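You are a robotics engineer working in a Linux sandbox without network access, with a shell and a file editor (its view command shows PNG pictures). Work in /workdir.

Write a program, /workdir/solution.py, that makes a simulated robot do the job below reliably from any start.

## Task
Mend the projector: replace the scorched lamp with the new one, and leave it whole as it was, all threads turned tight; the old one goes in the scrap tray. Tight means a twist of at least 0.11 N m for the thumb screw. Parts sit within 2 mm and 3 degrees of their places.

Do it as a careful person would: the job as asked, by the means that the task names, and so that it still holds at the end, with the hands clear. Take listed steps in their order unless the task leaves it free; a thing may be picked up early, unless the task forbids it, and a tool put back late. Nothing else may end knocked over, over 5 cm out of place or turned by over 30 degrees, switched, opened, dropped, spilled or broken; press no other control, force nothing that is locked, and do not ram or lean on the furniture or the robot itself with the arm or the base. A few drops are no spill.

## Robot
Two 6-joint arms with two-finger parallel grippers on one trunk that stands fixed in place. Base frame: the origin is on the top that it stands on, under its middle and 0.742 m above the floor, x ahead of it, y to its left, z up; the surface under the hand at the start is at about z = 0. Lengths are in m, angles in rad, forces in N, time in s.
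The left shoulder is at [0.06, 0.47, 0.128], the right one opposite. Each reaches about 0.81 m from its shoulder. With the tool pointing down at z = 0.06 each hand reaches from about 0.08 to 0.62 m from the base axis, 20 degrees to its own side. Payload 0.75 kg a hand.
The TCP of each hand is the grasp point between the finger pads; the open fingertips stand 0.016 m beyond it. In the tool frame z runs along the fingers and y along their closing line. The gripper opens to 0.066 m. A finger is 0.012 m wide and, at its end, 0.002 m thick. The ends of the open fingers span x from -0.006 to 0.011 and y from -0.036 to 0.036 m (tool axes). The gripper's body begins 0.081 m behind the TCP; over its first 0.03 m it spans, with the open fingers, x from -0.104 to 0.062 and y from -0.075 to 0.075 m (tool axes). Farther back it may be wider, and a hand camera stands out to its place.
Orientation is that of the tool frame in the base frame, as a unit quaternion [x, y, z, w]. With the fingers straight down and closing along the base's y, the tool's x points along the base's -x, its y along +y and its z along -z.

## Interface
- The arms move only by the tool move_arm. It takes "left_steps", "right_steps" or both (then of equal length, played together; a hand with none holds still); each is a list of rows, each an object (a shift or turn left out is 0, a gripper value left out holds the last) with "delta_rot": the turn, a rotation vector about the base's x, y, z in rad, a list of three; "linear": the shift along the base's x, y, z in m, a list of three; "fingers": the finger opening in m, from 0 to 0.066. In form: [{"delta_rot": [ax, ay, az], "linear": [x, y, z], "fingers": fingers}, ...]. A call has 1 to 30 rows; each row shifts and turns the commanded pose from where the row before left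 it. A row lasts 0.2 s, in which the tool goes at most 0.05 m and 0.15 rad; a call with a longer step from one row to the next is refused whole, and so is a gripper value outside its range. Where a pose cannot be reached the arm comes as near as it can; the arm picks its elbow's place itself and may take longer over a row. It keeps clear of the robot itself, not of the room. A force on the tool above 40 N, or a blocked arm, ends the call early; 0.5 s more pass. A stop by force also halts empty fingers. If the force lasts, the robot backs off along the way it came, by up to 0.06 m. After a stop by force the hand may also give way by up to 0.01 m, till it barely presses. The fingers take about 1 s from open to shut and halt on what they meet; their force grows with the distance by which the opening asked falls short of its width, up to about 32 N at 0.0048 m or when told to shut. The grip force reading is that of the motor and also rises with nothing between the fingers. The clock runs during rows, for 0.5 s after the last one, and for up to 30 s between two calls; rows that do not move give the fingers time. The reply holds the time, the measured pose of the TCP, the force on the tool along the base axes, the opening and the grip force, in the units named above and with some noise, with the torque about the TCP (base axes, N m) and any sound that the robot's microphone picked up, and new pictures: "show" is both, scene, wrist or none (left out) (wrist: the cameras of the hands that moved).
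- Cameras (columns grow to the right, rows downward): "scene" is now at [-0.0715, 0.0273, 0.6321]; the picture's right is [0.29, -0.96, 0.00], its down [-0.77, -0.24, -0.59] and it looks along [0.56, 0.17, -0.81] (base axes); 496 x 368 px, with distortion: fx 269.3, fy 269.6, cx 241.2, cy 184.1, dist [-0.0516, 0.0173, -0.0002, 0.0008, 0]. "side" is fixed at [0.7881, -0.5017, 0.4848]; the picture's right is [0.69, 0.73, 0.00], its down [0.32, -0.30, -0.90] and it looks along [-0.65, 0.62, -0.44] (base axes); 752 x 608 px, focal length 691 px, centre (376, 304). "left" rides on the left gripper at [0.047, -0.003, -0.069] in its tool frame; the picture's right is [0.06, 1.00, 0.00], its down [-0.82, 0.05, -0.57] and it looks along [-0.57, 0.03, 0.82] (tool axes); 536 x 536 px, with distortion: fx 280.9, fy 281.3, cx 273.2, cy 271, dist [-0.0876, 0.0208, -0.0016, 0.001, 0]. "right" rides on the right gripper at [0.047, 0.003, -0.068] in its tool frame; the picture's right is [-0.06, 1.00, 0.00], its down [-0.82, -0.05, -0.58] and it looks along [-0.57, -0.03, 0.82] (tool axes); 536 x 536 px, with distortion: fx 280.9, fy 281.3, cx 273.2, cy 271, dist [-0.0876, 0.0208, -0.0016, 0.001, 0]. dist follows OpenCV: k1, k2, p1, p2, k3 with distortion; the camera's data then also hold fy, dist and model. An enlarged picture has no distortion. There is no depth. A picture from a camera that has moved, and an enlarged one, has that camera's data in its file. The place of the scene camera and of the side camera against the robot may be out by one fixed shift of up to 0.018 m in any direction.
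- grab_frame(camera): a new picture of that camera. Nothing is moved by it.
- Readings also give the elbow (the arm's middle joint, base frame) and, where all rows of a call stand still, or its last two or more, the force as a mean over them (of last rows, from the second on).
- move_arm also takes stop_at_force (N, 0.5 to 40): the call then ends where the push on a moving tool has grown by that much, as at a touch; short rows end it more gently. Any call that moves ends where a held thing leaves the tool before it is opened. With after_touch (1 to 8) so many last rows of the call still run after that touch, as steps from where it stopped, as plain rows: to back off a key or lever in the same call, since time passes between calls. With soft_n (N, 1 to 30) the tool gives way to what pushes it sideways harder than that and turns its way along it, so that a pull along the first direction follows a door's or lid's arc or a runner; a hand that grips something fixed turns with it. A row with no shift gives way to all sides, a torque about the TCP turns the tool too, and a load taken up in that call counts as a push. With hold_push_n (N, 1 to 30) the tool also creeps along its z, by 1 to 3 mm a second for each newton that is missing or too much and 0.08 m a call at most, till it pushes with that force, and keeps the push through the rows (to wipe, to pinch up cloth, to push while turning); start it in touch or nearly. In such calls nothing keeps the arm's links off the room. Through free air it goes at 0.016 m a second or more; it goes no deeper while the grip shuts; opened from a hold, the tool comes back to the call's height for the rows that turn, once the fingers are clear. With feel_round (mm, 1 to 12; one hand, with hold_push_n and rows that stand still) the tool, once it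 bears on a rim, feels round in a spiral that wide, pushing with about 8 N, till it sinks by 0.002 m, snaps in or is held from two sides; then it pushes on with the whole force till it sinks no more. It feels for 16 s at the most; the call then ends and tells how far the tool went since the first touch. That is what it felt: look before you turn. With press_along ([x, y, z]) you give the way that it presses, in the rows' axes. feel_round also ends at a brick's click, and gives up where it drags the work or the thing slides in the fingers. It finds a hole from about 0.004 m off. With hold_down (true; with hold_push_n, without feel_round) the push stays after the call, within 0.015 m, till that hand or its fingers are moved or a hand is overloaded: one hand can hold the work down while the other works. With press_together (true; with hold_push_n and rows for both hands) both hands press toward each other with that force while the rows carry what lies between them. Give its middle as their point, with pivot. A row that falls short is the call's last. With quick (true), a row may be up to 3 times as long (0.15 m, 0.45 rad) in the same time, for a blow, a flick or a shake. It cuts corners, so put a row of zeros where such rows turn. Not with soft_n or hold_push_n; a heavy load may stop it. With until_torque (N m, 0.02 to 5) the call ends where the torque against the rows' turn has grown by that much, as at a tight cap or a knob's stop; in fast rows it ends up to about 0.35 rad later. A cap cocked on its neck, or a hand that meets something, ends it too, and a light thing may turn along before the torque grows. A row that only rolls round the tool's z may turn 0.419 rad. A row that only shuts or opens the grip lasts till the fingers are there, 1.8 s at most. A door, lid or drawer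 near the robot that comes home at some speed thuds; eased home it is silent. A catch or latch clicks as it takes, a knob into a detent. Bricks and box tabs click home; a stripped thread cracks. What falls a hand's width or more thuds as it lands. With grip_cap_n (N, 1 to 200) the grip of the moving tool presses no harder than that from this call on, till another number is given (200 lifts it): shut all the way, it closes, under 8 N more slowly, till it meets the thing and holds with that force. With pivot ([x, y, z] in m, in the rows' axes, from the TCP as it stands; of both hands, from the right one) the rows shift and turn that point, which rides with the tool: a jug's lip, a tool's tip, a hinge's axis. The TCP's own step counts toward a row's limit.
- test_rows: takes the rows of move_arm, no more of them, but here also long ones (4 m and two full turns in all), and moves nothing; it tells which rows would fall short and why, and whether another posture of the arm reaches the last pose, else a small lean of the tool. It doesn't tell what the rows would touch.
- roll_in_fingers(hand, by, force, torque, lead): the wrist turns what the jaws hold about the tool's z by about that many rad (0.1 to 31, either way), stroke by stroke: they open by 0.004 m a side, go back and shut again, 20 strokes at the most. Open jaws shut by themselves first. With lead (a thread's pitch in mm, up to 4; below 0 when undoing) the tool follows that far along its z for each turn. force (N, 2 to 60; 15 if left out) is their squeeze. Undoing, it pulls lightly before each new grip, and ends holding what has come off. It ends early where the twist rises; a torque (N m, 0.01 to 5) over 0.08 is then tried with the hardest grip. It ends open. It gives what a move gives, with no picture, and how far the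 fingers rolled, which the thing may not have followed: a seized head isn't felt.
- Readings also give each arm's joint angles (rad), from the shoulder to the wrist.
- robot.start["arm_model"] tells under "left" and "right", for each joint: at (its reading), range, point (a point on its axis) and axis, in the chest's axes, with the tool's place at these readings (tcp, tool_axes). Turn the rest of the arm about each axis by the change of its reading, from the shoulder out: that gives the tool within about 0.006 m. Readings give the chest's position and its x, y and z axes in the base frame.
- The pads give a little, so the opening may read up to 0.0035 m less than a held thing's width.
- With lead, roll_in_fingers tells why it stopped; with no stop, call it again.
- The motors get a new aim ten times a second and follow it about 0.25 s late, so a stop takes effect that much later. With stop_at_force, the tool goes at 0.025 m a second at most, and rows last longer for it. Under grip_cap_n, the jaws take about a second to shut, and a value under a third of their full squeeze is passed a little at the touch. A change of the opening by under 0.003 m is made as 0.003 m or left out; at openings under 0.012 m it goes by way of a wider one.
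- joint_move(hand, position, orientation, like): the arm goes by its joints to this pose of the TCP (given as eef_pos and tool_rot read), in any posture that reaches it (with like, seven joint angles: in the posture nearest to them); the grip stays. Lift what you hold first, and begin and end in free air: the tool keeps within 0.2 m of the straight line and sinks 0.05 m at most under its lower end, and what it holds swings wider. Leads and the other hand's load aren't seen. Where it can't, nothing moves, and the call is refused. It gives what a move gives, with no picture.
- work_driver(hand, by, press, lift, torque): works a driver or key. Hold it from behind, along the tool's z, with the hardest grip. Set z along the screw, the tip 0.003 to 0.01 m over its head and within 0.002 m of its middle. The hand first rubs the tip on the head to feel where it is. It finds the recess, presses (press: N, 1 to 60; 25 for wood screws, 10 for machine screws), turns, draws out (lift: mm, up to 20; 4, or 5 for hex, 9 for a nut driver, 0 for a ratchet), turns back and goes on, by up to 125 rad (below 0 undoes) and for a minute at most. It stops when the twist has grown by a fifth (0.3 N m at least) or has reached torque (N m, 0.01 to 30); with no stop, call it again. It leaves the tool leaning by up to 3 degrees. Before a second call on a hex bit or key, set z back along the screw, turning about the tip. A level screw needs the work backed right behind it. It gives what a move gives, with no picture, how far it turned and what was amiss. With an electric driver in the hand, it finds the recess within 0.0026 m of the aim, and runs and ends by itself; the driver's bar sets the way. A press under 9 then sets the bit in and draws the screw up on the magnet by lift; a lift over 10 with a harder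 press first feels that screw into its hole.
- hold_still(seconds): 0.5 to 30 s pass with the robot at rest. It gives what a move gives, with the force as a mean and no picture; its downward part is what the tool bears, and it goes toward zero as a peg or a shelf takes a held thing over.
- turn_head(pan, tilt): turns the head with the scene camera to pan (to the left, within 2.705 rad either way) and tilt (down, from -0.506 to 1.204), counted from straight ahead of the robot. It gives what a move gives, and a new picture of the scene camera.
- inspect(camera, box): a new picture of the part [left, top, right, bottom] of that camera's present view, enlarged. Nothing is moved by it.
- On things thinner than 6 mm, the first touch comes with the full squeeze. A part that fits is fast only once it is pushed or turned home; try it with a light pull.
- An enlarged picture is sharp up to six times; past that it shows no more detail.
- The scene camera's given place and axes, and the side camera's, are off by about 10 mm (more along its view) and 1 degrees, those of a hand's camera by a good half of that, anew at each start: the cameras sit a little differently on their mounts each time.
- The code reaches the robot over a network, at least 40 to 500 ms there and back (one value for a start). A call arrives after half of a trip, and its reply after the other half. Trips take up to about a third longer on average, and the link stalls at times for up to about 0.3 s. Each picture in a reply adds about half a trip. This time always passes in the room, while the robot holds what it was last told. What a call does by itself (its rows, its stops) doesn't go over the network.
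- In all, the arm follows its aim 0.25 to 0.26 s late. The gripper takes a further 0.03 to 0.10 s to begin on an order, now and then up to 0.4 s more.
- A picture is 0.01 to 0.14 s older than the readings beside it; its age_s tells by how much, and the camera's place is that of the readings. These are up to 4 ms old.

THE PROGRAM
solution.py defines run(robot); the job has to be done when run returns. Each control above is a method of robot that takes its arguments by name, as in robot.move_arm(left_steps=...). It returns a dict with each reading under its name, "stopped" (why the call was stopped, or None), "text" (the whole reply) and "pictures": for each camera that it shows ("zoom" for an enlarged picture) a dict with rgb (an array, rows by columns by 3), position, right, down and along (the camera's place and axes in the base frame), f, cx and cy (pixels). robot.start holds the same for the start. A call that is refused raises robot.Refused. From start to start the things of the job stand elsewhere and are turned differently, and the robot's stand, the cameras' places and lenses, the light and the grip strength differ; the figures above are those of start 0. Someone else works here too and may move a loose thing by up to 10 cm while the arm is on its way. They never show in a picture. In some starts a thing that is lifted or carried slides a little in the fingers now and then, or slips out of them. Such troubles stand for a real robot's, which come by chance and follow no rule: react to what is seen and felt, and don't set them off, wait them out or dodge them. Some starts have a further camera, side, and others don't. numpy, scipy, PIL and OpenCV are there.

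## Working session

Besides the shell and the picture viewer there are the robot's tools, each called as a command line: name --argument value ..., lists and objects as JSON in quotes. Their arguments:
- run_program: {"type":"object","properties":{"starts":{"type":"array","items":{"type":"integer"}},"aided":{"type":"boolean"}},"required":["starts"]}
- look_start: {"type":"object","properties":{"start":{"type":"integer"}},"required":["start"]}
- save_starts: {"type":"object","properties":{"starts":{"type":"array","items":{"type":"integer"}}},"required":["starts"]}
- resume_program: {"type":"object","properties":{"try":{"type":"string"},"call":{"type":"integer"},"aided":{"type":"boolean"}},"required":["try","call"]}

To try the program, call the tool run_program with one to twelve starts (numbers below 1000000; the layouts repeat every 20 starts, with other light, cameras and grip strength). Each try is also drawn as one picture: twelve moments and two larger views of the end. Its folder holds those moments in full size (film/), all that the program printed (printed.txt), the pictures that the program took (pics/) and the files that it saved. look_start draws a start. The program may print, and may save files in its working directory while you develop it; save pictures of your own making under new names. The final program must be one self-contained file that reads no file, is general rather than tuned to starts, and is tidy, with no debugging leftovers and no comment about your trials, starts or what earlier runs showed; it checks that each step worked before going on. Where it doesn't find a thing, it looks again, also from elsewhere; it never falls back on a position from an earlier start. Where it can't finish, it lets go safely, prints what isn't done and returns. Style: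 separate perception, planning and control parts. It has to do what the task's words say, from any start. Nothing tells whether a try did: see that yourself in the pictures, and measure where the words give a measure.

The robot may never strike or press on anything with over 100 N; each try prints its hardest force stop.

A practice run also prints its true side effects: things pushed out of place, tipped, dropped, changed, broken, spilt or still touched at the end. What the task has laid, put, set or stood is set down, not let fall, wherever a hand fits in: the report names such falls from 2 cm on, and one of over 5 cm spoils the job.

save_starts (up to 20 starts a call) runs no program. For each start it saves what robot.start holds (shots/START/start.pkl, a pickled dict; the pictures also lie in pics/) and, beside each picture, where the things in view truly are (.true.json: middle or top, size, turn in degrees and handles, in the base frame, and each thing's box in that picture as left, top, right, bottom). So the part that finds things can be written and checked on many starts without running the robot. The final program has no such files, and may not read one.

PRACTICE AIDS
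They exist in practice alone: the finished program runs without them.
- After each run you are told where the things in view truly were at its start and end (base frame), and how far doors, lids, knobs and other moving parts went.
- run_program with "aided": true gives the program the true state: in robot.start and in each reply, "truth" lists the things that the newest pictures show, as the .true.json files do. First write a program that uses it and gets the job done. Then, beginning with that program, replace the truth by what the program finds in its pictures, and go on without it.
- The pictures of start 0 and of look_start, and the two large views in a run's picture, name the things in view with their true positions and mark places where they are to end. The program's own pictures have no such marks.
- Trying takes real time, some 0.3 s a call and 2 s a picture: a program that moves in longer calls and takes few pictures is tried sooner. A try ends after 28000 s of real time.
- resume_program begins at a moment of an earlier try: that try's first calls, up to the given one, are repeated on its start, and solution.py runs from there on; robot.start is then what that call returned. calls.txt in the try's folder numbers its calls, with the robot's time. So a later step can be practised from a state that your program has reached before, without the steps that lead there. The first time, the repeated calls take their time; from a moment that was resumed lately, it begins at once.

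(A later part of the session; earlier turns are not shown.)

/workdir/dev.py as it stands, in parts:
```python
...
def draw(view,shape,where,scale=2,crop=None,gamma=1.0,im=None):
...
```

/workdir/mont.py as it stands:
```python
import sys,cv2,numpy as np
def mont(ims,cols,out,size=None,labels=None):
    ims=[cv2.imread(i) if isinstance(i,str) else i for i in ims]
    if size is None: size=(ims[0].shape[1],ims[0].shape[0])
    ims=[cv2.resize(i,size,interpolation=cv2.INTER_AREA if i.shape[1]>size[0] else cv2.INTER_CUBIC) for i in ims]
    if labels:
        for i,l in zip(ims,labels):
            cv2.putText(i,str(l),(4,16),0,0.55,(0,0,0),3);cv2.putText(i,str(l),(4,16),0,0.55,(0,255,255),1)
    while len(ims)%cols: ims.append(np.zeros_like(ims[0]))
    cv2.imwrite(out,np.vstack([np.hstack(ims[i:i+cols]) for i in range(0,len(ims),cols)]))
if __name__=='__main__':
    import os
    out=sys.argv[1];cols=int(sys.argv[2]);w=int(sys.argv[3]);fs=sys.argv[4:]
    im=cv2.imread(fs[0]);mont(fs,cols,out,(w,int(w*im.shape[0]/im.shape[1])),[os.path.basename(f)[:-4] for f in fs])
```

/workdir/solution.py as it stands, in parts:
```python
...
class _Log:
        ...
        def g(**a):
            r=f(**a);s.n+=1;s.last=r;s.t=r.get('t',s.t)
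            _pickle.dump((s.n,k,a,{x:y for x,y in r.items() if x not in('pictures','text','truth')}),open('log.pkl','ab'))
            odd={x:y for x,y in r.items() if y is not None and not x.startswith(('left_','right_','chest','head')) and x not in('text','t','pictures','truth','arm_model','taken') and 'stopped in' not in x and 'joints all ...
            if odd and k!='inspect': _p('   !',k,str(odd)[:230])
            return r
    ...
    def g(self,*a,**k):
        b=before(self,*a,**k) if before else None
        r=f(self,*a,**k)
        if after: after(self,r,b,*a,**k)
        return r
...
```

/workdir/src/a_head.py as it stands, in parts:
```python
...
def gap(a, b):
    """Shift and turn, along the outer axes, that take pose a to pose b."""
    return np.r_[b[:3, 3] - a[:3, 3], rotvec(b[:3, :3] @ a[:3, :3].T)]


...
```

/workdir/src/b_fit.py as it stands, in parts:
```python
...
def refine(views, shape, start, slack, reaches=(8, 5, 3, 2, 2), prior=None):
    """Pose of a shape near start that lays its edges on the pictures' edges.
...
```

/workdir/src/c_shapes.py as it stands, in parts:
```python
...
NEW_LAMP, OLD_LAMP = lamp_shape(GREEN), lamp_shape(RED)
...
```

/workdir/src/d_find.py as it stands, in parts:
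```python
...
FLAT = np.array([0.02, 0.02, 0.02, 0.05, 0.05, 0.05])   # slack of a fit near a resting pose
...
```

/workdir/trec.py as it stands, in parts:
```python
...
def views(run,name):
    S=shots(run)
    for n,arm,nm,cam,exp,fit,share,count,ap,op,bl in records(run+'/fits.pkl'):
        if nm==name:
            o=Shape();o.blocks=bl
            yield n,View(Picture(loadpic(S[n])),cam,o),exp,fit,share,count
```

```bash
cd /workdir && cat h_tap.py; grep -n "screw\|STEP" runs/021_start0/printed.txt | head -60; cat trec.py
```

```text
def experiment(job):
    arm,cover,P=job.left,job.cover,job.projector
    job.pick_cover(arm)
    job.carry(arm,shift(z=.022)@P.pose)
    TIP=np.array([0,0,-.008])
    def look(tag,hang):
        pic=job.sight(arm,cover,P);out=[];im=None
        for side,s in job.screws.items():
            v=job.view_of(arm,pic,s);hole=cover.pose@shift(0,side*SCREW_Y,-.002)
            if hang:
                f=refine([v],SCREW,hole,[.001,.001,.0001,.001,.001,.001]);s.put(f.pose,cover)
            g=search([v],SCREW,[s.pose@shift(z=z) for z in(0,.002,.004)],[.002,.002,.004,.05,.05,.001],0)
            im=_draw(v,SCREW,g.pose,1.5,gamma=.6,im=im)
            out.append(f"tip{(apply(inv(P.pose)@s.pose,TIP)-[0,side*SCREW_Y,0])*1e3} free {g.share:.2f}/{g.count:.0f}{_f6(gap(np.eye(4),inv(s.pose)@g.pose))}"+(f" off{(inv(hole)@s.pose)[:2,3]*1e3}" if hang else ''))
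        cv2.imwrite(f'tap_{_R[0].n}.jpg',im)
        _p(tag,' | '.join(out))
    def target(h):
        a,b=[apply(job.screws[s].local,TIP) for s in(1,-1)]
        F=pose(at=(a+b)/2)@turn(Z*(heading(a-b)-np.pi/2))
        return P.pose@shift(z=h)@inv(F)@inv(cover.local)
    def rows(*ws): arm.send([{'linear':list(map(float,w[:3])),'delta_rot':list(map(float,w[3:]))} for w in ws])
    np.set_printoptions(precision=1)
    look('high',True);arm.move(target(.006));look('high',True);arm.move(target(.002));look('hover',True)
    for i in range(7):
        arm.move(target(.007));arm.move(target(.0015));look('A hover',True)
        arm.move(target(-.003),touching=False);look('A tap  ',False)
    arm.move(target(.007));arm.move(target(.0015));look('hover',True)
    fix=gap(arm.pose,target(.0015));down=np.array([0,0,-1,0,0,0.]);side=np.array([.0025,0,0,0,0,0]);depth=0
    for i in range(10):
        rows(fix-(.008+depth)*down+side,0*down,.004*down-side,.004*down);look('B hover',True)
        fix=.7*gap(arm.pose,target(.0015));depth=.0045
        rows(depth*down);look('B tap  ',False)
    arm.move(target(.008));look('high',True)
    _dump(job,f'7_{_R[0].n}')
    raise SystemExit
if k==7: experiment(job)
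3:   0     0 STEP 0 find the projector
9:   5    16 STEP 1 stand the new lamp up
24:  28    60 STEP 1 stand the new lamp up
42:  49   101 STEP 1 stand the new lamp up
48:  52   110 STEP 1 stand the new lamp up
79: 100   203 STEP 2 undo the left screw
84: 106   217   screw 1 20.7
85: 117   236   screw 1 21.56
86: 126   252   screw 1 22.35
88: 137   271   screw 1 22.97
90: 147   289   screw 1 23.68
92: 158   308   screw 1 24.33
93: 166   323   screw 1 25.1
94: 174   339   screw 1 25.4
96: 184   356   screw 1 25.44
97: 185   359 STEP 3 undo the right screw
103: 193   386   screw -1 21.0
105: 207   409   screw -1 21.58
107: 220   432   screw -1 22.3
108: 229   448   screw -1 23.06
110: 239   468   screw -1 23.77
112: 249   486   screw -1 24.44
114: 260   506   screw -1 25.11
115: 268   522   screw -1 25.93
116: 277   540   screw -1 25.47
117: 278   542 STEP 4 take the cover off
136: 307   591 STEP 5 put the old lamp in the tray
161: 341   657 STEP 6 put the new lamp in
187: 389   744 STEP 7 put the cover back
211: 423   796 STEP 8 tighten the left screw
215:tighten the left screw: the left screw does not stand in its insert
216: 431   810 STEP 8 tighten the left screw
220:tighten the left screw: the left screw does not stand in its insert
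221: 440   831 STEP 8 tighten the left screw
225:tighten the left screw: the left screw does not stand in its insert
226: 449   852 STEP 8 tighten the left screw
230:tighten the left screw: the left screw does not stand in its insert
231:Not done: tighten the left screw; tighten the right screw; take the hands clear
from dev import *
load('abcdef')
def records(f):
    out=[]
    with open(f,'rb') as h:
        while 1:
            try: out.append(pickle.load(h))
            except EOFError: return out
def shots(run):
    """call number -> picture file of grab_frame calls"""
    out={};used={'left':0,'right':0}
    files={c:sorted(glob.glob(f'{run}/pics/*_{c}.png')) for c in used}
    for c in used:
        n=[r[0] for r in records(run+'/log.pkl') if r[1]=='grab_frame' and r[2]['camera']==c]
        out.update(zip(n,files[c][-len(n):]))
    return out
def views(run,name):
    S=shots(run)
    for n,arm,nm,cam,exp,fit,share,count,ap,op,bl in records(run+'/fits.pkl'):
        if nm==name:
            o=Shape();o.blocks=bl
            yield n,View(Picture(loadpic(S[n])),cam,o),exp,fit,share,count
```

```bash
cd /workdir && cut -c1-200 runs/024_start3/printed.txt | tail -n 150 | head -n 110
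```

```text
   1     4   travel l [0.33 0.47 0.25] miss [ 0.9  0.4 17.1] 4s
   2     9   travel r [ 0.33 -0.47  0.25] miss [ 1.1  3.5 18.2] 4s
   3    10   detect projector True [249.3 -13.7 107. ][ 0. -0.  0.4] 0.5s
   4    16   travel l [0.24  0.01  0.224] miss [ 1.9  6.9 16.8] 6s
   5    16   spot l projector True 0.81/309 d [-28.  7.8  4. ][-0.2 -0.3 -0.1] dq [-0.1  0.3  0.2  0.2 -0.2  0. ] 
   5    16 STEP 2 undo the left screw
   7    20   travel l [0.213 0.019 0.224] miss [1.5 0.4 5.7] 2s
   8    20   spot l cover True 1.00/371 d [ 0.2 0.1 -0.9][-0.3 -0.4 -0.1] dq [-0.1  0.3  0.2  0.2 -0.2  0. ] local [ 0.2 0.1 -0.9][-0.3 -0.4 -0.1]
   9    23   travel l [0.221 0.05  0.158] miss [ 3.5  2.2 10.8] 3s
  11    25   screw 1 20.65
  21    35   settle 7 [ 1.8  2.1 11.9]
  27    46   screw 1 21.48
  36    61   screw 1 22.18
  44    74   screw 1 22.94
  49    80   settle 5 [0.5 0.1 4.1]
  55    90   screw 1 23.6
  64   104   screw 1 24.37
  68   109   settle 4 [0.7 0.5 6. ]
  74   120   screw 1 25.0
  80   126   settle 6 [0.4 0.5 3. ]
  86   137   screw 1 25.56
  95   151   screw 1 25.27
  96   153 STEP 3 undo the right screw
  98   166   travel l [0.33 0.47 0.25] miss [ 1.5  6.7 55.4] 13s
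 100   172   travel r [ 0.22  -0.003  0.226] miss [ 0.2  8.5 15.6] 5s
 101   172   spot r projector True 0.88/317 d [7.1 3.4 2.9][-0.5 -1.6 -4. ] dq [-0.4  0.2  0.2  1.8 -0.3 -3.5] 
 101   172   spot r cover True 1.00/376 d [-0.2 -0.2 -0.2][ 0.1 -0.2 0.1] dq [-0.4  0.2  0.2  1.8 -0.3 -3.5] local [ 0. -0.1 -1.1][-0.1 -0.7 0. ]
 102   175   travel r [ 0.221 -0.053  0.157] miss [1.8 1.2 7.5] 3s
 104   178   screw -1 20.89
 116   195   screw -1 21.52
 121   200   settle 5 [0.9 1.1 1.9]
 127   211   screw -1 22.26
 132   217   settle 5 [0.5 0.1 5.9]
 138   227   screw -1 22.97
 147   242   screw -1 23.6
 153   248   settle 6 [0.3 1.  3. ]
 159   259   screw -1 24.34
 167   272   screw -1 25.08
 176   286   screw -1 25.37
 185   300   screw -1 25.35
 186   302 STEP 4 take the cover off
 187   307   travel r [ 0.33 -0.47  0.25] miss [ 3.3  5.5 49.9] 5s
 188   313   travel l [0.219 0.002 0.225] miss [ 5.6  9.2 16.1] 6s
 189   313   spot l projector True 0.89/262 d [ 1.3 -5.8 0.2][0.6 0.7 0.1] dq [-0.1  0.4  0.1  0.2  0.2 -0.1] 
 189   313   spot l cover True 1.00/395 d [0.2 0.1 0.4][-0.2 0.2 -0.1] dq [-0.1  0.4  0.1  0.2  0.2 -0.1] local [ 0.2 0. -0.6][-0.3 -0.5 -0. ]
 189   313  pick cover 0.012 lean 8 [221.  -4.7 106.4][ 0.1 -0.3 0.3]
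 191   317   travel l [0.221 0.011 0.173] miss [0.6 1.  9.9] 2s
 192   317   spot l cover True 1.00/260 d [-0.1 -0.  0.3][0. 0.1 0. ] dq [-0.1  0.3  0.1  0.2  0.1 -0.1] local [ 0.1 0. -0.3][-0.2 -0.3 -0. ]
 196   320   spot l cover True 1.00/247 d [ 0. -0. 0.][-0.  0.1 0. ] dq [-0.1  0.3  0.1  0.2  0.1 -0.1] local [ 0.1 0. -0.2][-0.3 -0.3 -0. ]
 198   322   spot l cover True 1.00/214 d [0. 0. 0.1][-0.  0.2 -0.1] dq [-0.1  0.3  0.1  0.2  0.1 -0.1] local [ 0.1 0. -0.2][-0.3 -0. -0.1]
 202   327   settle 4 [0.4 1.4 1.6]
 203   328   closed 0.012 0.011
 205   333   travel l [0.182 0.173 0.151] miss [ 0.9  9.7 30. ] 3s
 206   333   spot l cover True 0.83/162 d [ 0.2 0.1 -0.3][-0.1 -0.1 0. ] dq [-0.1  0.3  0.1  0.2  0.1 -0.1] 
 206   333   spot l projector True 0.69/48 d [1.5 3. 1.9][-0.  1.4 0. ] dq [-0.2 -0.2  1.  -0.  -0.3 -0.2] 
 210   338   touch True [-0.9 -1.7 -1.6][-0.7 -0.  0.2]
 213   342   spot l projector True 0.89/112 d [-0.1 -2.4 -0.6][-0.7 -1.4 -0.2] dq [-0.2 -0.2  1.  -0.  -0.3 -0.2] 
 213   342   spot l cover True 0.82/234 d [-0.1 1.1 3.3][ 1.4 -0.3 0.6] dq [-0.2 -0.2  1.  -0.  -0.3 -0.2] local [-44.8 170.  4.8][ 0.8 -0.1 -44.3]
 213   342 STEP 7 put the cover back
 214   346   travel l [0.176 0.169 0.23 ] miss [ 1.5  0.2 23. ] 4s
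 215   346   mount l 0.93 [-0. -0.1 0.1][-0.  0. -0.1]
 215   346   spot l cover True 0.87/346 d [0.9 0.6 0.8][-0.5 0.8 0. ] dq [-0.4  0.   0.6  0.2 -0.1 -0.4] local [-43.9 170.6  5.6][ 0.  0.5 -44.2]
 215   346  pick cover 0.012 lean 8 [179.2 168.6 110.7][ 0.1 -0.3 -44.1]
 216   350   travel l [0.19  0.18  0.178] miss [ 0.8  0.6 24.9] 4s
 217   350   spot l cover True 0.82/244 d [-0.3 -0.8 -3.8][-0.2 -1.4 -0.2] dq [-0.4 -0.1  0.8  0.1 -0.2 -0.5] local [-44.2 169.8  1.7][ 0.3 -0.9 -44.5]
 219   352   spot l projector True 0.81/112 d [-0.  3.8 -2.9][ 4. -3.2 1.7] dq [-0.4 -0.1  0.8  0.1 -0.2 -0.5] 
 219   352   spot l cover True 0.62/81 d [ 3.4 -3.7 -6.4][-2.4 1.5 -2.2] dq [-0.4 -0.1  0.8  0.1 -0.2 -0.5] local [-41.2 165.6 -4.5][ -2.6 -0.6 -46.7]
 221   354   spot l cover True 0.70/156 d [4.8 7.1 3.5][-1.3 1.7 0.4] dq [-0.4 -0.1  0.8  0.1 -0.2 -0.5] local [-36. 172.6 -1.7][ -4.5  0.6 -46.2]
 224   358   closed 0.012 0.011
 226   363   travel l [0.222 0.01  0.146] miss [ 1.6  4.6 20.1] 3s
 227   363   spot l cover True 0.95/164 d [ 0.2 -3.7 -0.3][-0.2 0.2 -0.3] dq [-0.4 -0.1  0.8  0.1 -0.2 -0.5] 
 227   363   spot l projector True 0.91/126 d [-0.4 -3.5 4.1][-3.8 2.9 -2. ] dq [-0.6 -0.   0.7  0.1 -0.1 -0.4] 
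 227   363 high tip[-1.1 -0.9  7.1] free 0.82/28[-0.1 -0.6 -0.4][-1.3 0.1 0. ] off[ 0.4 -1.2] | tip[ 0.8 -0.8 -1.4] free 1.00/34[ 0.2 -0.9 0.3][ 6.1 -0.9 0. ] off[-0.4 -1.5]
 229   365   spot l cover True 0.88/158 d [ 0.  0.4 -0.6][ 2.3 -0.  0.2] dq [-0.6 -0.   0.7  0.1 -0.1 -0.4] 
 229   365 high tip[0.8 1.9 4.9] free 0.65/22[-0.3 -1.5 -1.1][-3.1 1. -0.1] off[0.5 1.1] | tip[ 0.3  1.  -0.4] free 0.78/26[-0.1 0.1 0.2][-0.6 0.3 -0. ] off[-1.1  0.1]
 231   366   spot l cover True 0.87/156 d [ 0. -0. -0.][ 0. -0. 0.] dq [-0.6 -0.   0.7  0.1 -0.1 -0.4] 
 231   366 hover tip[0.7 1.  2.5] free 0.71/24[-0.4 -1.1 -0.8][-2.5 1. -0. ] off[0.5 1.1] | tip[ 1.3 -0.1  3.1] free 0.63/21[-0.1 0.2 0.3][-0.7 0.4 -0. ] off[-1.1  0. ]
 234   369   spot l cover True 0.87/155 d [0. 0. 0.][-0. -0. 0.] dq [-0.5 -0.1  0.8  0.1 -0.1 -0.3] 
 234   369 A hover tip[ 0.1 -0.1  2.8] free 0.74/25[ 0. -1.8 -1.2][-3.9 0.1 0. ] off[0.5 1.1] | tip[ 0.4 -1.2  3.5] free 0.62/21[-0.2 0.1 0.3][-0.7 0.5 -0. ] off[-1.1  0. ]
 236   370   spot l cover True 0.85/151 d [-0. 0. 0.][ 0. -0. -0.] dq [-0.5 -0.1  0.8  0.1 -0.1 -0.3] 
 236   370 A tap   tip[ 0.2  0.4 -3.7] free 0.74/25[-0.2 -0.7 -0.6][-1.  0.3 0. ] | tip[-0.8 -0.7 -3.5] free 0.64/22[0.5 0.4 0.1][-0.5 0.3 0. ]
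 239   373   spot l cover True 0.87/155 d [ 0. 0. -0.][0. 0. 0.] dq [-0.5 -0.1  0.8  0.1 -0.1 -0.3] 
 239   373 A hover tip[ 0.5 -1.5  2.5] free 0.65/22[-0.4 -1.6 -1.1][-3.6 1.6 -0.1] off[ 0.9 -0.4] | tip[ 1.  -1.4  2.9] free 0.65/22[-0. -0.4 -0.2][-0.4 -0.  0. ] off[ 0.1 -0.3]
 241   374   spot l cover True 0.86/153 d [ 0. -0. -0.][ 0. -0. 0.] dq [-0.5 -0.1  0.8  0.1 -0.1 -0.3] 
 241   374 A tap   tip[-0.3 -0.2 -2.9] free 0.65/22[ 0.3 -0.5 -0.7][-0.8 -0.4 0. ] | tip[ 0.1 -0.1 -2.4] free 0.63/22[ 0. -0.2 0.1][-0.6 -0.2 0. ]
 244   377   spot l cover True 0.85/153 d [ 0. 0. -0.][-0. -0. 0.] dq [-0.5 -0.1  0.8  0.1 -0.1 -0.3] 
 244   377 A hover tip[ 0.1  0.  -0.4] free 0.65/22[ 0.3 -0.3 -0.4][-0. -0.7 0. ] off[ 1.1 -0.4] | tip[-0.6 -0.1 -0.1] free 0.62/21[-0.1 0.4 0.5][-0.8 0.4 0. ] off[ 0.3 -0.6]
 246   378   spot l cover True 0.86/154 d [ 0. -0. -0.][ 0. -0. 0.] dq [-0.5 -0.1  0.8  0.1 -0.1 -0.3] 
 246   378 A tap   tip[-1.2  0.2 -2.9] free 0.66/22[-0.4 -0.5 -0.7][-0.4 -0.5 -0. ] | tip[-0.9  0.  -2.4] free 0.65/22[0.4 0.2 0.2][-0.7 0.2 0. ]
 249   381   spot l cover True 0.85/153 d [-0. 0. 0.][-0.1 0.  0. ] dq [-0.5 -0.1  0.8  0.1 -0.1 -0.3] 
 249   381 A hover tip[-1.7 -2.3  1.2] free 0.68/23[ 0.2 -0.3 -0.9][-3.4 1.7 -0. ] off[ 0.4 -1.4] | tip[-0.5 -1.3  2.2] free 0.64/22[-0. -0.4 -0.2][-0.3 0.2 -0. ] off[ 0.9 -0.4]
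 251   382   spot l cover True 0.85/151 d [-0. 0. -0.][ 0. -0. -0.] dq [-0.5 -0.1  0.8  0.1 -0.1 -0.3] 
 251   382 A tap   tip[ 0.9 -0.6 -1.9] free 0.65/22[ 0.5 0.1 -0.5][-1.8 -1.3 0. ] | tip[ 1.   0.3 -2.2] free 0.70/24[-0. -0.3 0.1][-1. -0. 0.]
 254   385   spot l cover True 0.86/154 d [ 0. -0. 0.][-0. 0. 0.] dq [-0.5 -0.1  0.8  0.1 -0.1 -0.3] 
 254   385 A hover tip[-2.4 -1.1  2. ] free 0.71/24[ 0.2 -0.5 -0.6][-0.5 -0.6 0. ] off[-0.1 -1.1] | tip[-3.2 -0.6  2.6] free 0.56/19[ 0. -0.  0.3][-0.9 -0.1 -0. ] off[ 0.5 -0.6]
 256   386   spot l cover True 0.87/156 d [ 0. -0. -0.][ 0. -0. 0.] dq [-0.5 -0.1  0.8  0.1 -0.1 -0.3] 
 256   386 A tap   tip[ 1.1  1.1 -2.4] free 0.76/26[-0.5 -0.8 -0.3][-3.3 1.8 -0. ] | tip[ 2.1  1.6 -2.1] free 0.65/22[-0.5 0.1 0.4][-0.9 1.4 -0. ]
 259   389   spot l cover True 0.85/153 d [-0. 0. 0.][-0. -0. 0.] dq [-0.5 -0.1  0.8  0.1 -0.1 -0.3] 
 259   389 A hover tip[ 0.6 -0.4  0.7] free 0.77/26[ 0.4 -0.6 -0.4][-1.2 -1.2 -0. ] off[-0.5 -1. ] | tip[0.  0.  1.1] free 0.65/22[-0.1 -0.  0.2][-0.7 0.2 0. ] off[-0.6 -0.6]
 261   390   spot l cover True 0.87/155 d [-0. -0. 0.][-0. 0. -0.] dq [-0.5 -0.1  0.8  0.1 -0.1 -0.3] 
 261   390 A tap   tip[-0.   0.3 -2.8] free 0.65/22[ 0. -0.8 -0.6][-1.4 -0.3 0. ] | tip[ 0.3  0.7 -3.1] free 0.67/23[-0.2 0.1 0.3][-0.8 0.1 0. ]
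 264   393   spot l cover True 0.87/156 d [ 0. 0. -0.][0. 0. 0.] dq [-0.5 -0.1  0.8  0.1 -0.1 -0.3] 
 264   393 A hover tip[0.8 0.5 1.4] free 0.68/23[ 0.4 -0.5 -0.5][-0.8 -1.1 0. ] off[ 0.  -1.2] | tip[0.9 1.  1.2] free 0.65/22[-0.1 0.2 0.5][-0.8 0.2 -0. ] off[ 0.2 -0.7]
 266   394   spot l cover True 0.85/153 d [-0. -0. -0.][ 0. -0. -0.] dq [-0.5 -0.1  0.8  0.1 -0.1 -0.3] 
 266   394 A tap   tip[ 0.5 -0.4 -2.3] free 0.65/22[-0.1 -0.8 -0.5][-1.8 0.4 -0. ] | tip[ 0.9  0.1 -1.4] free 0.59/20[-0.2 -0.1 0.2][-0.8 0.1 -0. ]
 269   397   spot l cover True 0.86/154 d [ 0. -0. 0.][-0. 0. -0.] dq [-0.5 -0.1  0.8  0.1 -0.1 -0.3] 
 269   397 hover tip[-1.2 -0.8  2.3] free 0.74/25[ 0.1 -0.9 -0.7][-1.9 -0.1 -0. ] off[-0.  -1.1] | tip[-1.4 -0.4  2.5] free 0.60/21[-0.1 -0.1 0.2][-0.5 0.4 0. ] off[ 0.1 -0.7]
 271   399   spot l cover True 0.86/154 d [0. 0. 0.][-0. -0. 0.] dq [-0.5 -0.1  0.8  0.1 -0.1 -0.3] 
 271   399 B hover tip[-0.3 -0.5  2.4] free 0.74/25[-0. -0.8 -0.7][-1.6 0.1 -0. ] off[-0.  -1.2] | tip[-1.  -0.1  2.6] free 0.61/21[-0.1 0.1 0.4][-0.8 0.4 0. ] off[ 0.1 -0.7]
 273   400   spot l cover True 0.85/152 d [ 0. -0. -0.][ 0. -0. 0.] dq [-0.5 -0.1  0.8  0.1 -0.1 -0.3] 
```

```bash
cd /workdir && cp -r src old/src_ctx5 && grep -n -A28 "STEP 6" runs/021_start0/printed.txt | cut -c1-220; grep -n -A25 "STEP 5" runs/021_start0/printed.txt | cut -c1-220
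```

```text
161: 341   657 STEP 6 put the new lamp in
162- 342   663   travel r [ 0.33 -0.47  0.25] miss [ 1.7  0.3 15.8] 6s
163- 343   666   travel l [0.332 0.548 0.175] miss [ 1.2  6.8 20.6] 3s
164- 344   666   spot l new lamp True 0.86/284 d [-1.6 -1.9 -1.7][-0.9 0.2 0.2] dq [ 2.2  0.1  0.5 -4.6 -2.4 -1.2] 
165- 344   666  pick new lamp 0.012 lean 8 [331.5 546.5 53.8][ -0.3  0.1 -117.3]
166- 346   676   travel l [0.336 0.544 0.12 ] miss [ 2.2  0.8 41.7] 10s
167- 347   676   spot l new lamp True 0.83/296 d [-0.1 -0.2 -0. ][-0.3 -0.5 -0.3] dq [ 2.2  0.1  0.4 -4.6 -2.4 -1.2] 
168- 349   678   spot l new lamp True 0.80/261 d [-0.2 -0.2 -0.4][ 0.1 -0.1 0.1] dq [ 2.2  0.1  0.4 -4.6 -2.4 -1.2] 
169- 351   680   spot l new lamp True 0.82/260 d [ 0. -0.4 0.1][-0.3 -0.2 -0.1] dq [ 2.2  0.1  0.4 -4.6 -2.3 -1.2] 
170- 354   684   closed 0.012 0.0114
171- 357   702   travel l [0.273 0.043 0.201] miss [ 1.3  7.8 38.8] 18s
172- 358   702   spot l new lamp True 0.72/176 d [-0.6 -0.4 0.8][-3.7 -0.5 0.1] dq [ 2.2  0.1  0.4 -4.6 -2.3 -1.2] 
173- 358   702   spot l projector True 0.89/90 d [-1.8 6.8 1.8][0.2 0.7 0.2] dq [ 2.2  0.3  0.3 -4.7 -2.4 -1.3] 
174- 365   712   settle 7 [1.  0.2 2.8]
175- 366   712   spot l new lamp True 0.76/187 d [ 0.1 0. -1. ][ 3.4 0.3 -0. ] dq [ 2.2  0.3  0.3 -4.7 -2.4 -1.3] 
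176- 371   719   settle 5 [0.6 0.4 5.4]
177- 372   719   spot l new lamp True 0.70/171 d [-0.1 0.  1. ][-3.4 -0.2 0. ] dq [ 2.2  0.3  0.3 -4.7 -2.4 -1.3] 
178- 377   726   spot l new lamp True 0.74/179 d [-0.  0. -0.1][-0. -0.1 -0. ] dq [ 2.2  0.3  0.3 -4.7 -2.4 -1.3] 
179- 379   729   spot l new lamp True 0.79/192 d [ 0. -0.2 -0.2][-0.1 -0.  0.2] dq [ 2.2  0.3  0.3 -4.7 -2.4 -1.3] 
180- 381   733   spot l new lamp True 0.68/167 d [ 0.1 -0.5 -0.7][ 1.  0.3 -0.1] dq [ 2.1  0.3  0.3 -4.7 -2.4 -1.2] 
181- 382   736   push -4.0 True moved [ 0.2 0.9 -3.3][ 0.1 -0.2 -0.1] F [1.7, -6.4, 0.1] 0.0114
182- 383   737   push -8.0 True moved [-0.2 0.3 -1.8][-0.1 -0.1 -0. ] F [4.9, -12.8, 12.9] 0.0114
183- 384   738   push -12.0 True moved [-0.1 0.1 -0.1][-0.3 -0.2 -0. ] F [3.6, -10.5, 16.4] 0.0114
184- 385   740    ! move_arm {'heard': 'snap'}
185- 385   740   push -16.0 True moved [ 0.3 -0.5 -1. ][-0.3 -0.2 0.1] F [5.6, -12.2, 16.2] 0.0114
186- 389   744   spot l new lamp True 0.67/188 d [ 0.3 -0.6 0.6][-0.9 0.6 0. ] dq [ 2.1  0.3  0.3 -4.7 -2.5 -1.2] local [ 0.1  0.2 -25.1][-0.8 0.4 -0. ]
187- 389   744 STEP 7 put the cover back
188- 390   749   travel l [0.228 0.219 0.23 ] miss [ 1.8  7.3 19.5] 4s
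189- 391   749   spot l projector True 0.97/273 d [ 4.6 1.1 -0.3][-0.3 0.6 -0.1] dq [ 2.1  0.3  0.3 -4.8 -2.5 -1.2] 
136: 307   591 STEP 5 put the old lamp in the tray
137- 309   601   travel l [0.33 0.47 0.25] miss [ 3.3  1.4 25.6] 10s
138- 310   602   detect tray True [ 296.2 -214.1  0. ][-0. -0. -1.4] 0.6s
139- 311   609   travel r [0.262 0.027 0.217] miss [ 4.   9.  11.9] 7s
140- 312   609   spot r projector True 0.91/427 d [ 6.5 -7.5 -0.1][-0.9 0.2 0.1] dq [ 0.7 -0.3  1.1 -2.5 -2.3 -0.7] 
141- 312   609   spot r old lamp True 0.68/167 d [ 0.6 0. -2.1][ 0.9 -1.4 0.3] dq [ 0.7 -0.3  1.1 -2.5 -2.3 -0.7] local [ 0.6  0. -27.1][ 0.9 -1.4 0.3]
142- 312   609  pick old lamp 0.012 lean 17 [278.5 43.9 80.5][ 0.5 -1.2 0.7]
143- 314   614   travel r [0.277 0.031 0.145] miss [ 2.8  0.1 10.5] 3s
144- 315   614   spot r projector True 0.85/174 d [-0.7 -0.8 -2.4][ 0.1 -1.4 0.1] dq [ 1.  -0.3  0.8 -2.3 -2.1 -0.2] 
145- 315   614   spot r old lamp True 0.67/159 d [-1.2 -1.1 3.2][ 0.2 1.9 -0.2] dq [ 1.  -0.3  0.8 -2.3 -2.1 -0.2] local [ -0.5 -1. -23.8][1.1 0.6 0.1]
146- 317   616   spot r projector True 0.76/133 d [-0.1 0.1 0.6][-0.1 0. -0. ] dq [ 1.  -0.3  0.8 -2.3 -2.1 -0.2] 
147- 317   616   spot r old lamp True 0.65/144 d [ 0.1 0. -0.2][ 0.1 0.1 -0.1] dq [ 1.  -0.3  0.8 -2.3 -2.1 -0.2] local [ -0.4 -1. -24.1][ 1.2 0.6 -0. ]
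148- 319   619   spot r projector True 0.75/114 d [-0.1 -0.9 0.5][ 0.  0.4 -0.2] dq [ 1.  -0.3  0.8 -2.3 -2.1 -0.2] 
149- 319   619   spot r old lamp True 0.69/136 d [ 0.4 0.6 -0.8][-0. -0.2 0.2] dq [ 1.  -0.3  0.8 -2.3 -2.1 -0.2] local [ -0.  -0.4 -24.8][1.2 0.4 0.2]
150- 326   629   settle 7 [0.1 3.1 9. ]
151- 327   630   closed 0.012 0.0114
152- 328   632   push 4.0 True moved [ 0.  0.1 -0. ][-0.2 0.2 0. ] F [-1.9, -3.2, -11.2] 0.0114
153- 329   633   push 8.0 True moved [-0.1 -0.  0. ][0. 0. 0.] F [-1.2, -2.5, -12.6] 0.0114
154- 330   635    ! move_arm {'heard': 'pop'}
155- 330   635   push 12.0 True moved [0.9 0.9 3.6][ 0.4 0.1 -0.2] F [-2.5, -4.8, -7.8] 0.0114
156- 332   644   travel r [ 0.296 -0.214  0.134] miss [ 1.9  0.2 10. ] 5s
157- 333   644   spot r old lamp True 0.81/202 d [-0.3 0.8 -0.3][-1.1 0.1 0.3] dq [ 1.  -0.3  0.8 -2.3 -2.1 -0.2] 
158- 333   644   spot r tray True 1.00/76 d [-2.6 0. -2.5][-0.2 -0.5 1.4] dq [ 1.   0.2  0.  -2.2 -1.8 -0.2] 
159- 338   653   touch True [0.3 1.2 0.9][ 0.6 -0.4 -0.1]
160- 341   657   spot r old lamp True 0.85/306 d [ 0.4 -0.6 0.7][-0.8 0. -0.5] dq [ 1.   0.2  0.  -2.2 -1.8 -0.2] 
161- 341   657 STEP 6 put the new lamp in
```

```bash
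cd /workdir && cat dev.py | head -70; cat > tl1.py <<'E'
from trec import *
import dev
np.set_printoptions(precision=2,suppress=True,linewidth=170)
ims=[]
for n,v,exp,fit,share,count in views('runs/021_start0','new lamp'):
    if 350<n<380:
        print(n,share,count)
        for nm,sl in(('flat',FLAT),('mid',np.repeat([.002,.02],3)),('tight',np.repeat([.001,.005],3))):
            f=refine([v],NEW_LAMP,exp,sl);g=gap(exp,f.pose);print('   ',nm,round(f.share,2),int(f.count),round(f.firmness,2),g[:3]*1e3,np.degrees(g[3:]))
        if n in(358,366): ims.append(draw(v,NEW_LAMP,fit,2,gamma=.6))
cv2.imwrite('v/a.jpg',np.hstack(ims))
E
python3 tl1.py
```

```text
import sys,json,glob,pickle,os
sys.path.insert(0,'/workdir')
import numpy as np, cv2
from mont import mont
np.set_printoptions(precision=4,suppress=True,linewidth=170)
def loadpic(f):
    f=f[:-4] if f.endswith('.png') else f
    d=json.load(open(f+'.json'))
    d={k:(np.array(v) if isinstance(v,list) else v) for k,v in d.items()}
    d['rgb']=cv2.imread(f+'.png')[:,:,::-1].copy()
    return d
def grid(im,x0,y0,res,step=10):
    """im: rectified picture, column = x0+u*res (mm), row = y0+v*res"""
    im=im.copy();ov=im.copy()
    h,w=im.shape[:2]
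    for k in range(-400,401,step):
        u=int(round((k-x0)/res));v=int(round((k-y0)/res))
        if 0<=u<w: cv2.line(ov,(u,0),(u,h),(255,0,255),1);cv2.putText(im,str(k),(u+1,10),0,.35,(0,0,255),1);cv2.putText(ov,str(k),(u+1,10),0,.35,(0,0,255),1)
        if 0<=v<h: cv2.line(ov,(0,v),(w,v),(255,0,255),1);cv2.putText(im,str(k),(0,v-1),0,.35,(0,0,255),1);cv2.putText(ov,str(k),(0,v-1),0,.35,(0,0,255),1)
    return cv2.addWeighted(im,.75,ov,.25,0)
def load(*names):
    import inspect
    g=inspect.stack()[1].frame.f_globals
    fs=sorted(glob.glob('/workdir/src/*.py'))
    for f in fs:
        if not names or os.path.basename(f)[0] in names[0]:
            exec(compile(open(f).read(),f,'exec'),g)
def draw(view,shape,where,scale=2,crop=None,gamma=1.0,im=None):
    idx,px,n=view.outline(shape,where)
    if im is None:
        im=(255*(view.picture.rgb[:,:,::-1]/255.)**gamma).astype('u1')
        im=cv2.resize(im,None,fx=scale,fy=scale,interpolation=cv2.INTER_CUBIC)
    if len(idx):
        m,w=view.offsets(shape.channel[idx],px,n,2)
        for p,mm,ww in zip(px,m,w):
            q=((p+.5)*scale-.5)*8
            cv2.circle(im,(int(q[0]),int(q[1])),8,(0,255,0) if abs(mm)<.8 and ww>.5 else (0,0,255),-1,cv2.LINE_AA,3)
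    if crop is not None:
        x0,y0,x1,y1=[int(c*scale) for c in crop];im=im[y0:y1,x0:x1]
    return im
def bundle(make,params,obs,refine,slack,rounds=4,prior=3.0,reach=2,fixed=()):
    """make(params,ob)->Shape; obs: list of dict(views=[(view,ob_extra)],pose). Returns params."""
    names=[k for k in params if k not in fixed];params=dict(params)
    for it in range(rounds):
        H=np.eye(len(names))/prior**2;b=np.zeros(len(names));cache={};res=[]
        for ob in obs:
            A=[];B=[];M=[];W=[]
            for view,extra in ob['views']:
                if extra not in cache:
                    s0=make(params,extra);D=[]
                    for k in names:
                        s1=make({**params,k:params[k]+1e-3},extra)
                        D.append((s1.edges[:,0]-s0.edges[:,0])/1e-3 if s1.edges.shape==s0.edges.shape else 0*s0.edges[:,0])
                    cache[extra]=s0,np.array(D)
                s0,D=cache[extra];where=ob['pose']
                idx,px,n=view.outline(s0,where)
                if len(idx)==0: continue
                m,w=view.offsets(s0.channel[idx],px,n,reach)
                P=s0.edges[idx,0]
                pull=np.stack([np.sum((view.pixels((P+1e-5*a)@where[:3,:3].T+where[:3,3])-px)*n,1)/1e-5 for a in np.eye(3)],1)
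                A.append(np.c_[pull,np.cross(P,pull)]);B.append(np.einsum('knj,nj->nk',D[:,idx],pull));M.append(m);W.append(w/(1+(m/(.25*reach))**2))
            A,B,M,W=map(np.concatenate,(A,B,M,W))
            Haa=A.T@(A*W[:,None])+np.diag(1/np.asarray(ob.get('slack',slack))**2);Hab=A.T@(B*W[:,None]);ba=A.T@(W*M)
            Hi=np.linalg.inv(Haa)
            H+=B.T@(B*W[:,None])-Hab.T@Hi@Hab;b+=B.T@(W*M)-Hab.T@Hi@ba
            ob['_']=Hi,Hab,ba;res.append(np.sqrt((W*M*M).sum()/W.sum()))
        d=np.linalg.solve(H,b)
        for k,x in zip(names,d): params[k]+=x
        for ob in obs:
            Hi,Hab,ba=ob['_'];s=Hi@(ba-Hab@d);T=np.eye(4);T[:3,:3]=cv2.Rodrigues(s[3:])[0];T[:3,3]=s[:3];ob['pose']=ob['pose']@T
351 0.8231838014964137 260.94926507436315
    flat 0.82 260 0.55 [ 0.03 -0.42  0.15] [-0.29 -0.16 -0.07]
    mid 0.82 260 0.54 [ 0.03 -0.42  0.14] [-0.28 -0.16 -0.07]
    tight 0.83 262 0.55 [ 0.04 -0.42  0.15] [-0.17 -0.12 -0.07]
358 0.7213114754098361 176.0
    flat 0.7 170 0.18 [-0.56 -0.49 -0.15] [-0.29 -0.2  -0.13]
    mid 0.7 170 0.18 [-0.56 -0.49 -0.15] [-0.29 -0.2  -0.13]
    tight 0.71 173 0.21 [-0.56 -0.5  -0.18] [-0.24 -0.16 -0.1 ]
366 0.764146612873378 187.980066766851
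    flat 0.7 171 0.35 [-0.02  0.02 -0.05] [-0.03 -0.   -0.02]
    mid 0.7 170 0.35 [-0.02  0.02 -0.05] [-0.04  0.01 -0.02]
    tight 0.7 169 0.37 [-0.02  0.02 -0.05] [-0.04 -0.02 -0.02]
372 0.7024074213820616 171.387410817223
    flat 0.58 140 0.34 [-0.08  0.08 -0.23] [ 3.03 -0.08 -0.47]
    mid 0.62 150 0.4 [-0.03 -0.03 -0.07] [ 1.86 -0.11 -0.21]
    tight 0.71 172 0.21 [-0.03 -0.08  0.05] [ 0.04  0.03 -0.18]
377 0.7368777416118593 179.0612912116818
    flat 0.73 178 0.47 [-0.02  0.02 -0.08] [-0.03 -0.    0.01]
    mid 0.84 161 0.38 [-0.01 -0.01 -0.64] [ 1.85  0.2  -0.06]
    tight 0.74 180 0.53 [-0.03  0.03 -0.1 ] [-0.04 -0.01 -0.01]
379 0.7898368453752241 192.72019027155469
    flat 0.79 192 0.55 [ 0.05 -0.19 -0.2 ] [-0.09  0.01  0.15]
    mid 0.79 191 0.55 [ 0.04 -0.19 -0.2 ] [-0.09 -0.04  0.15]
    tight 0.79 193 0.56 [ 0.04 -0.19 -0.2 ] [-0.09 -0.03  0.13]
```

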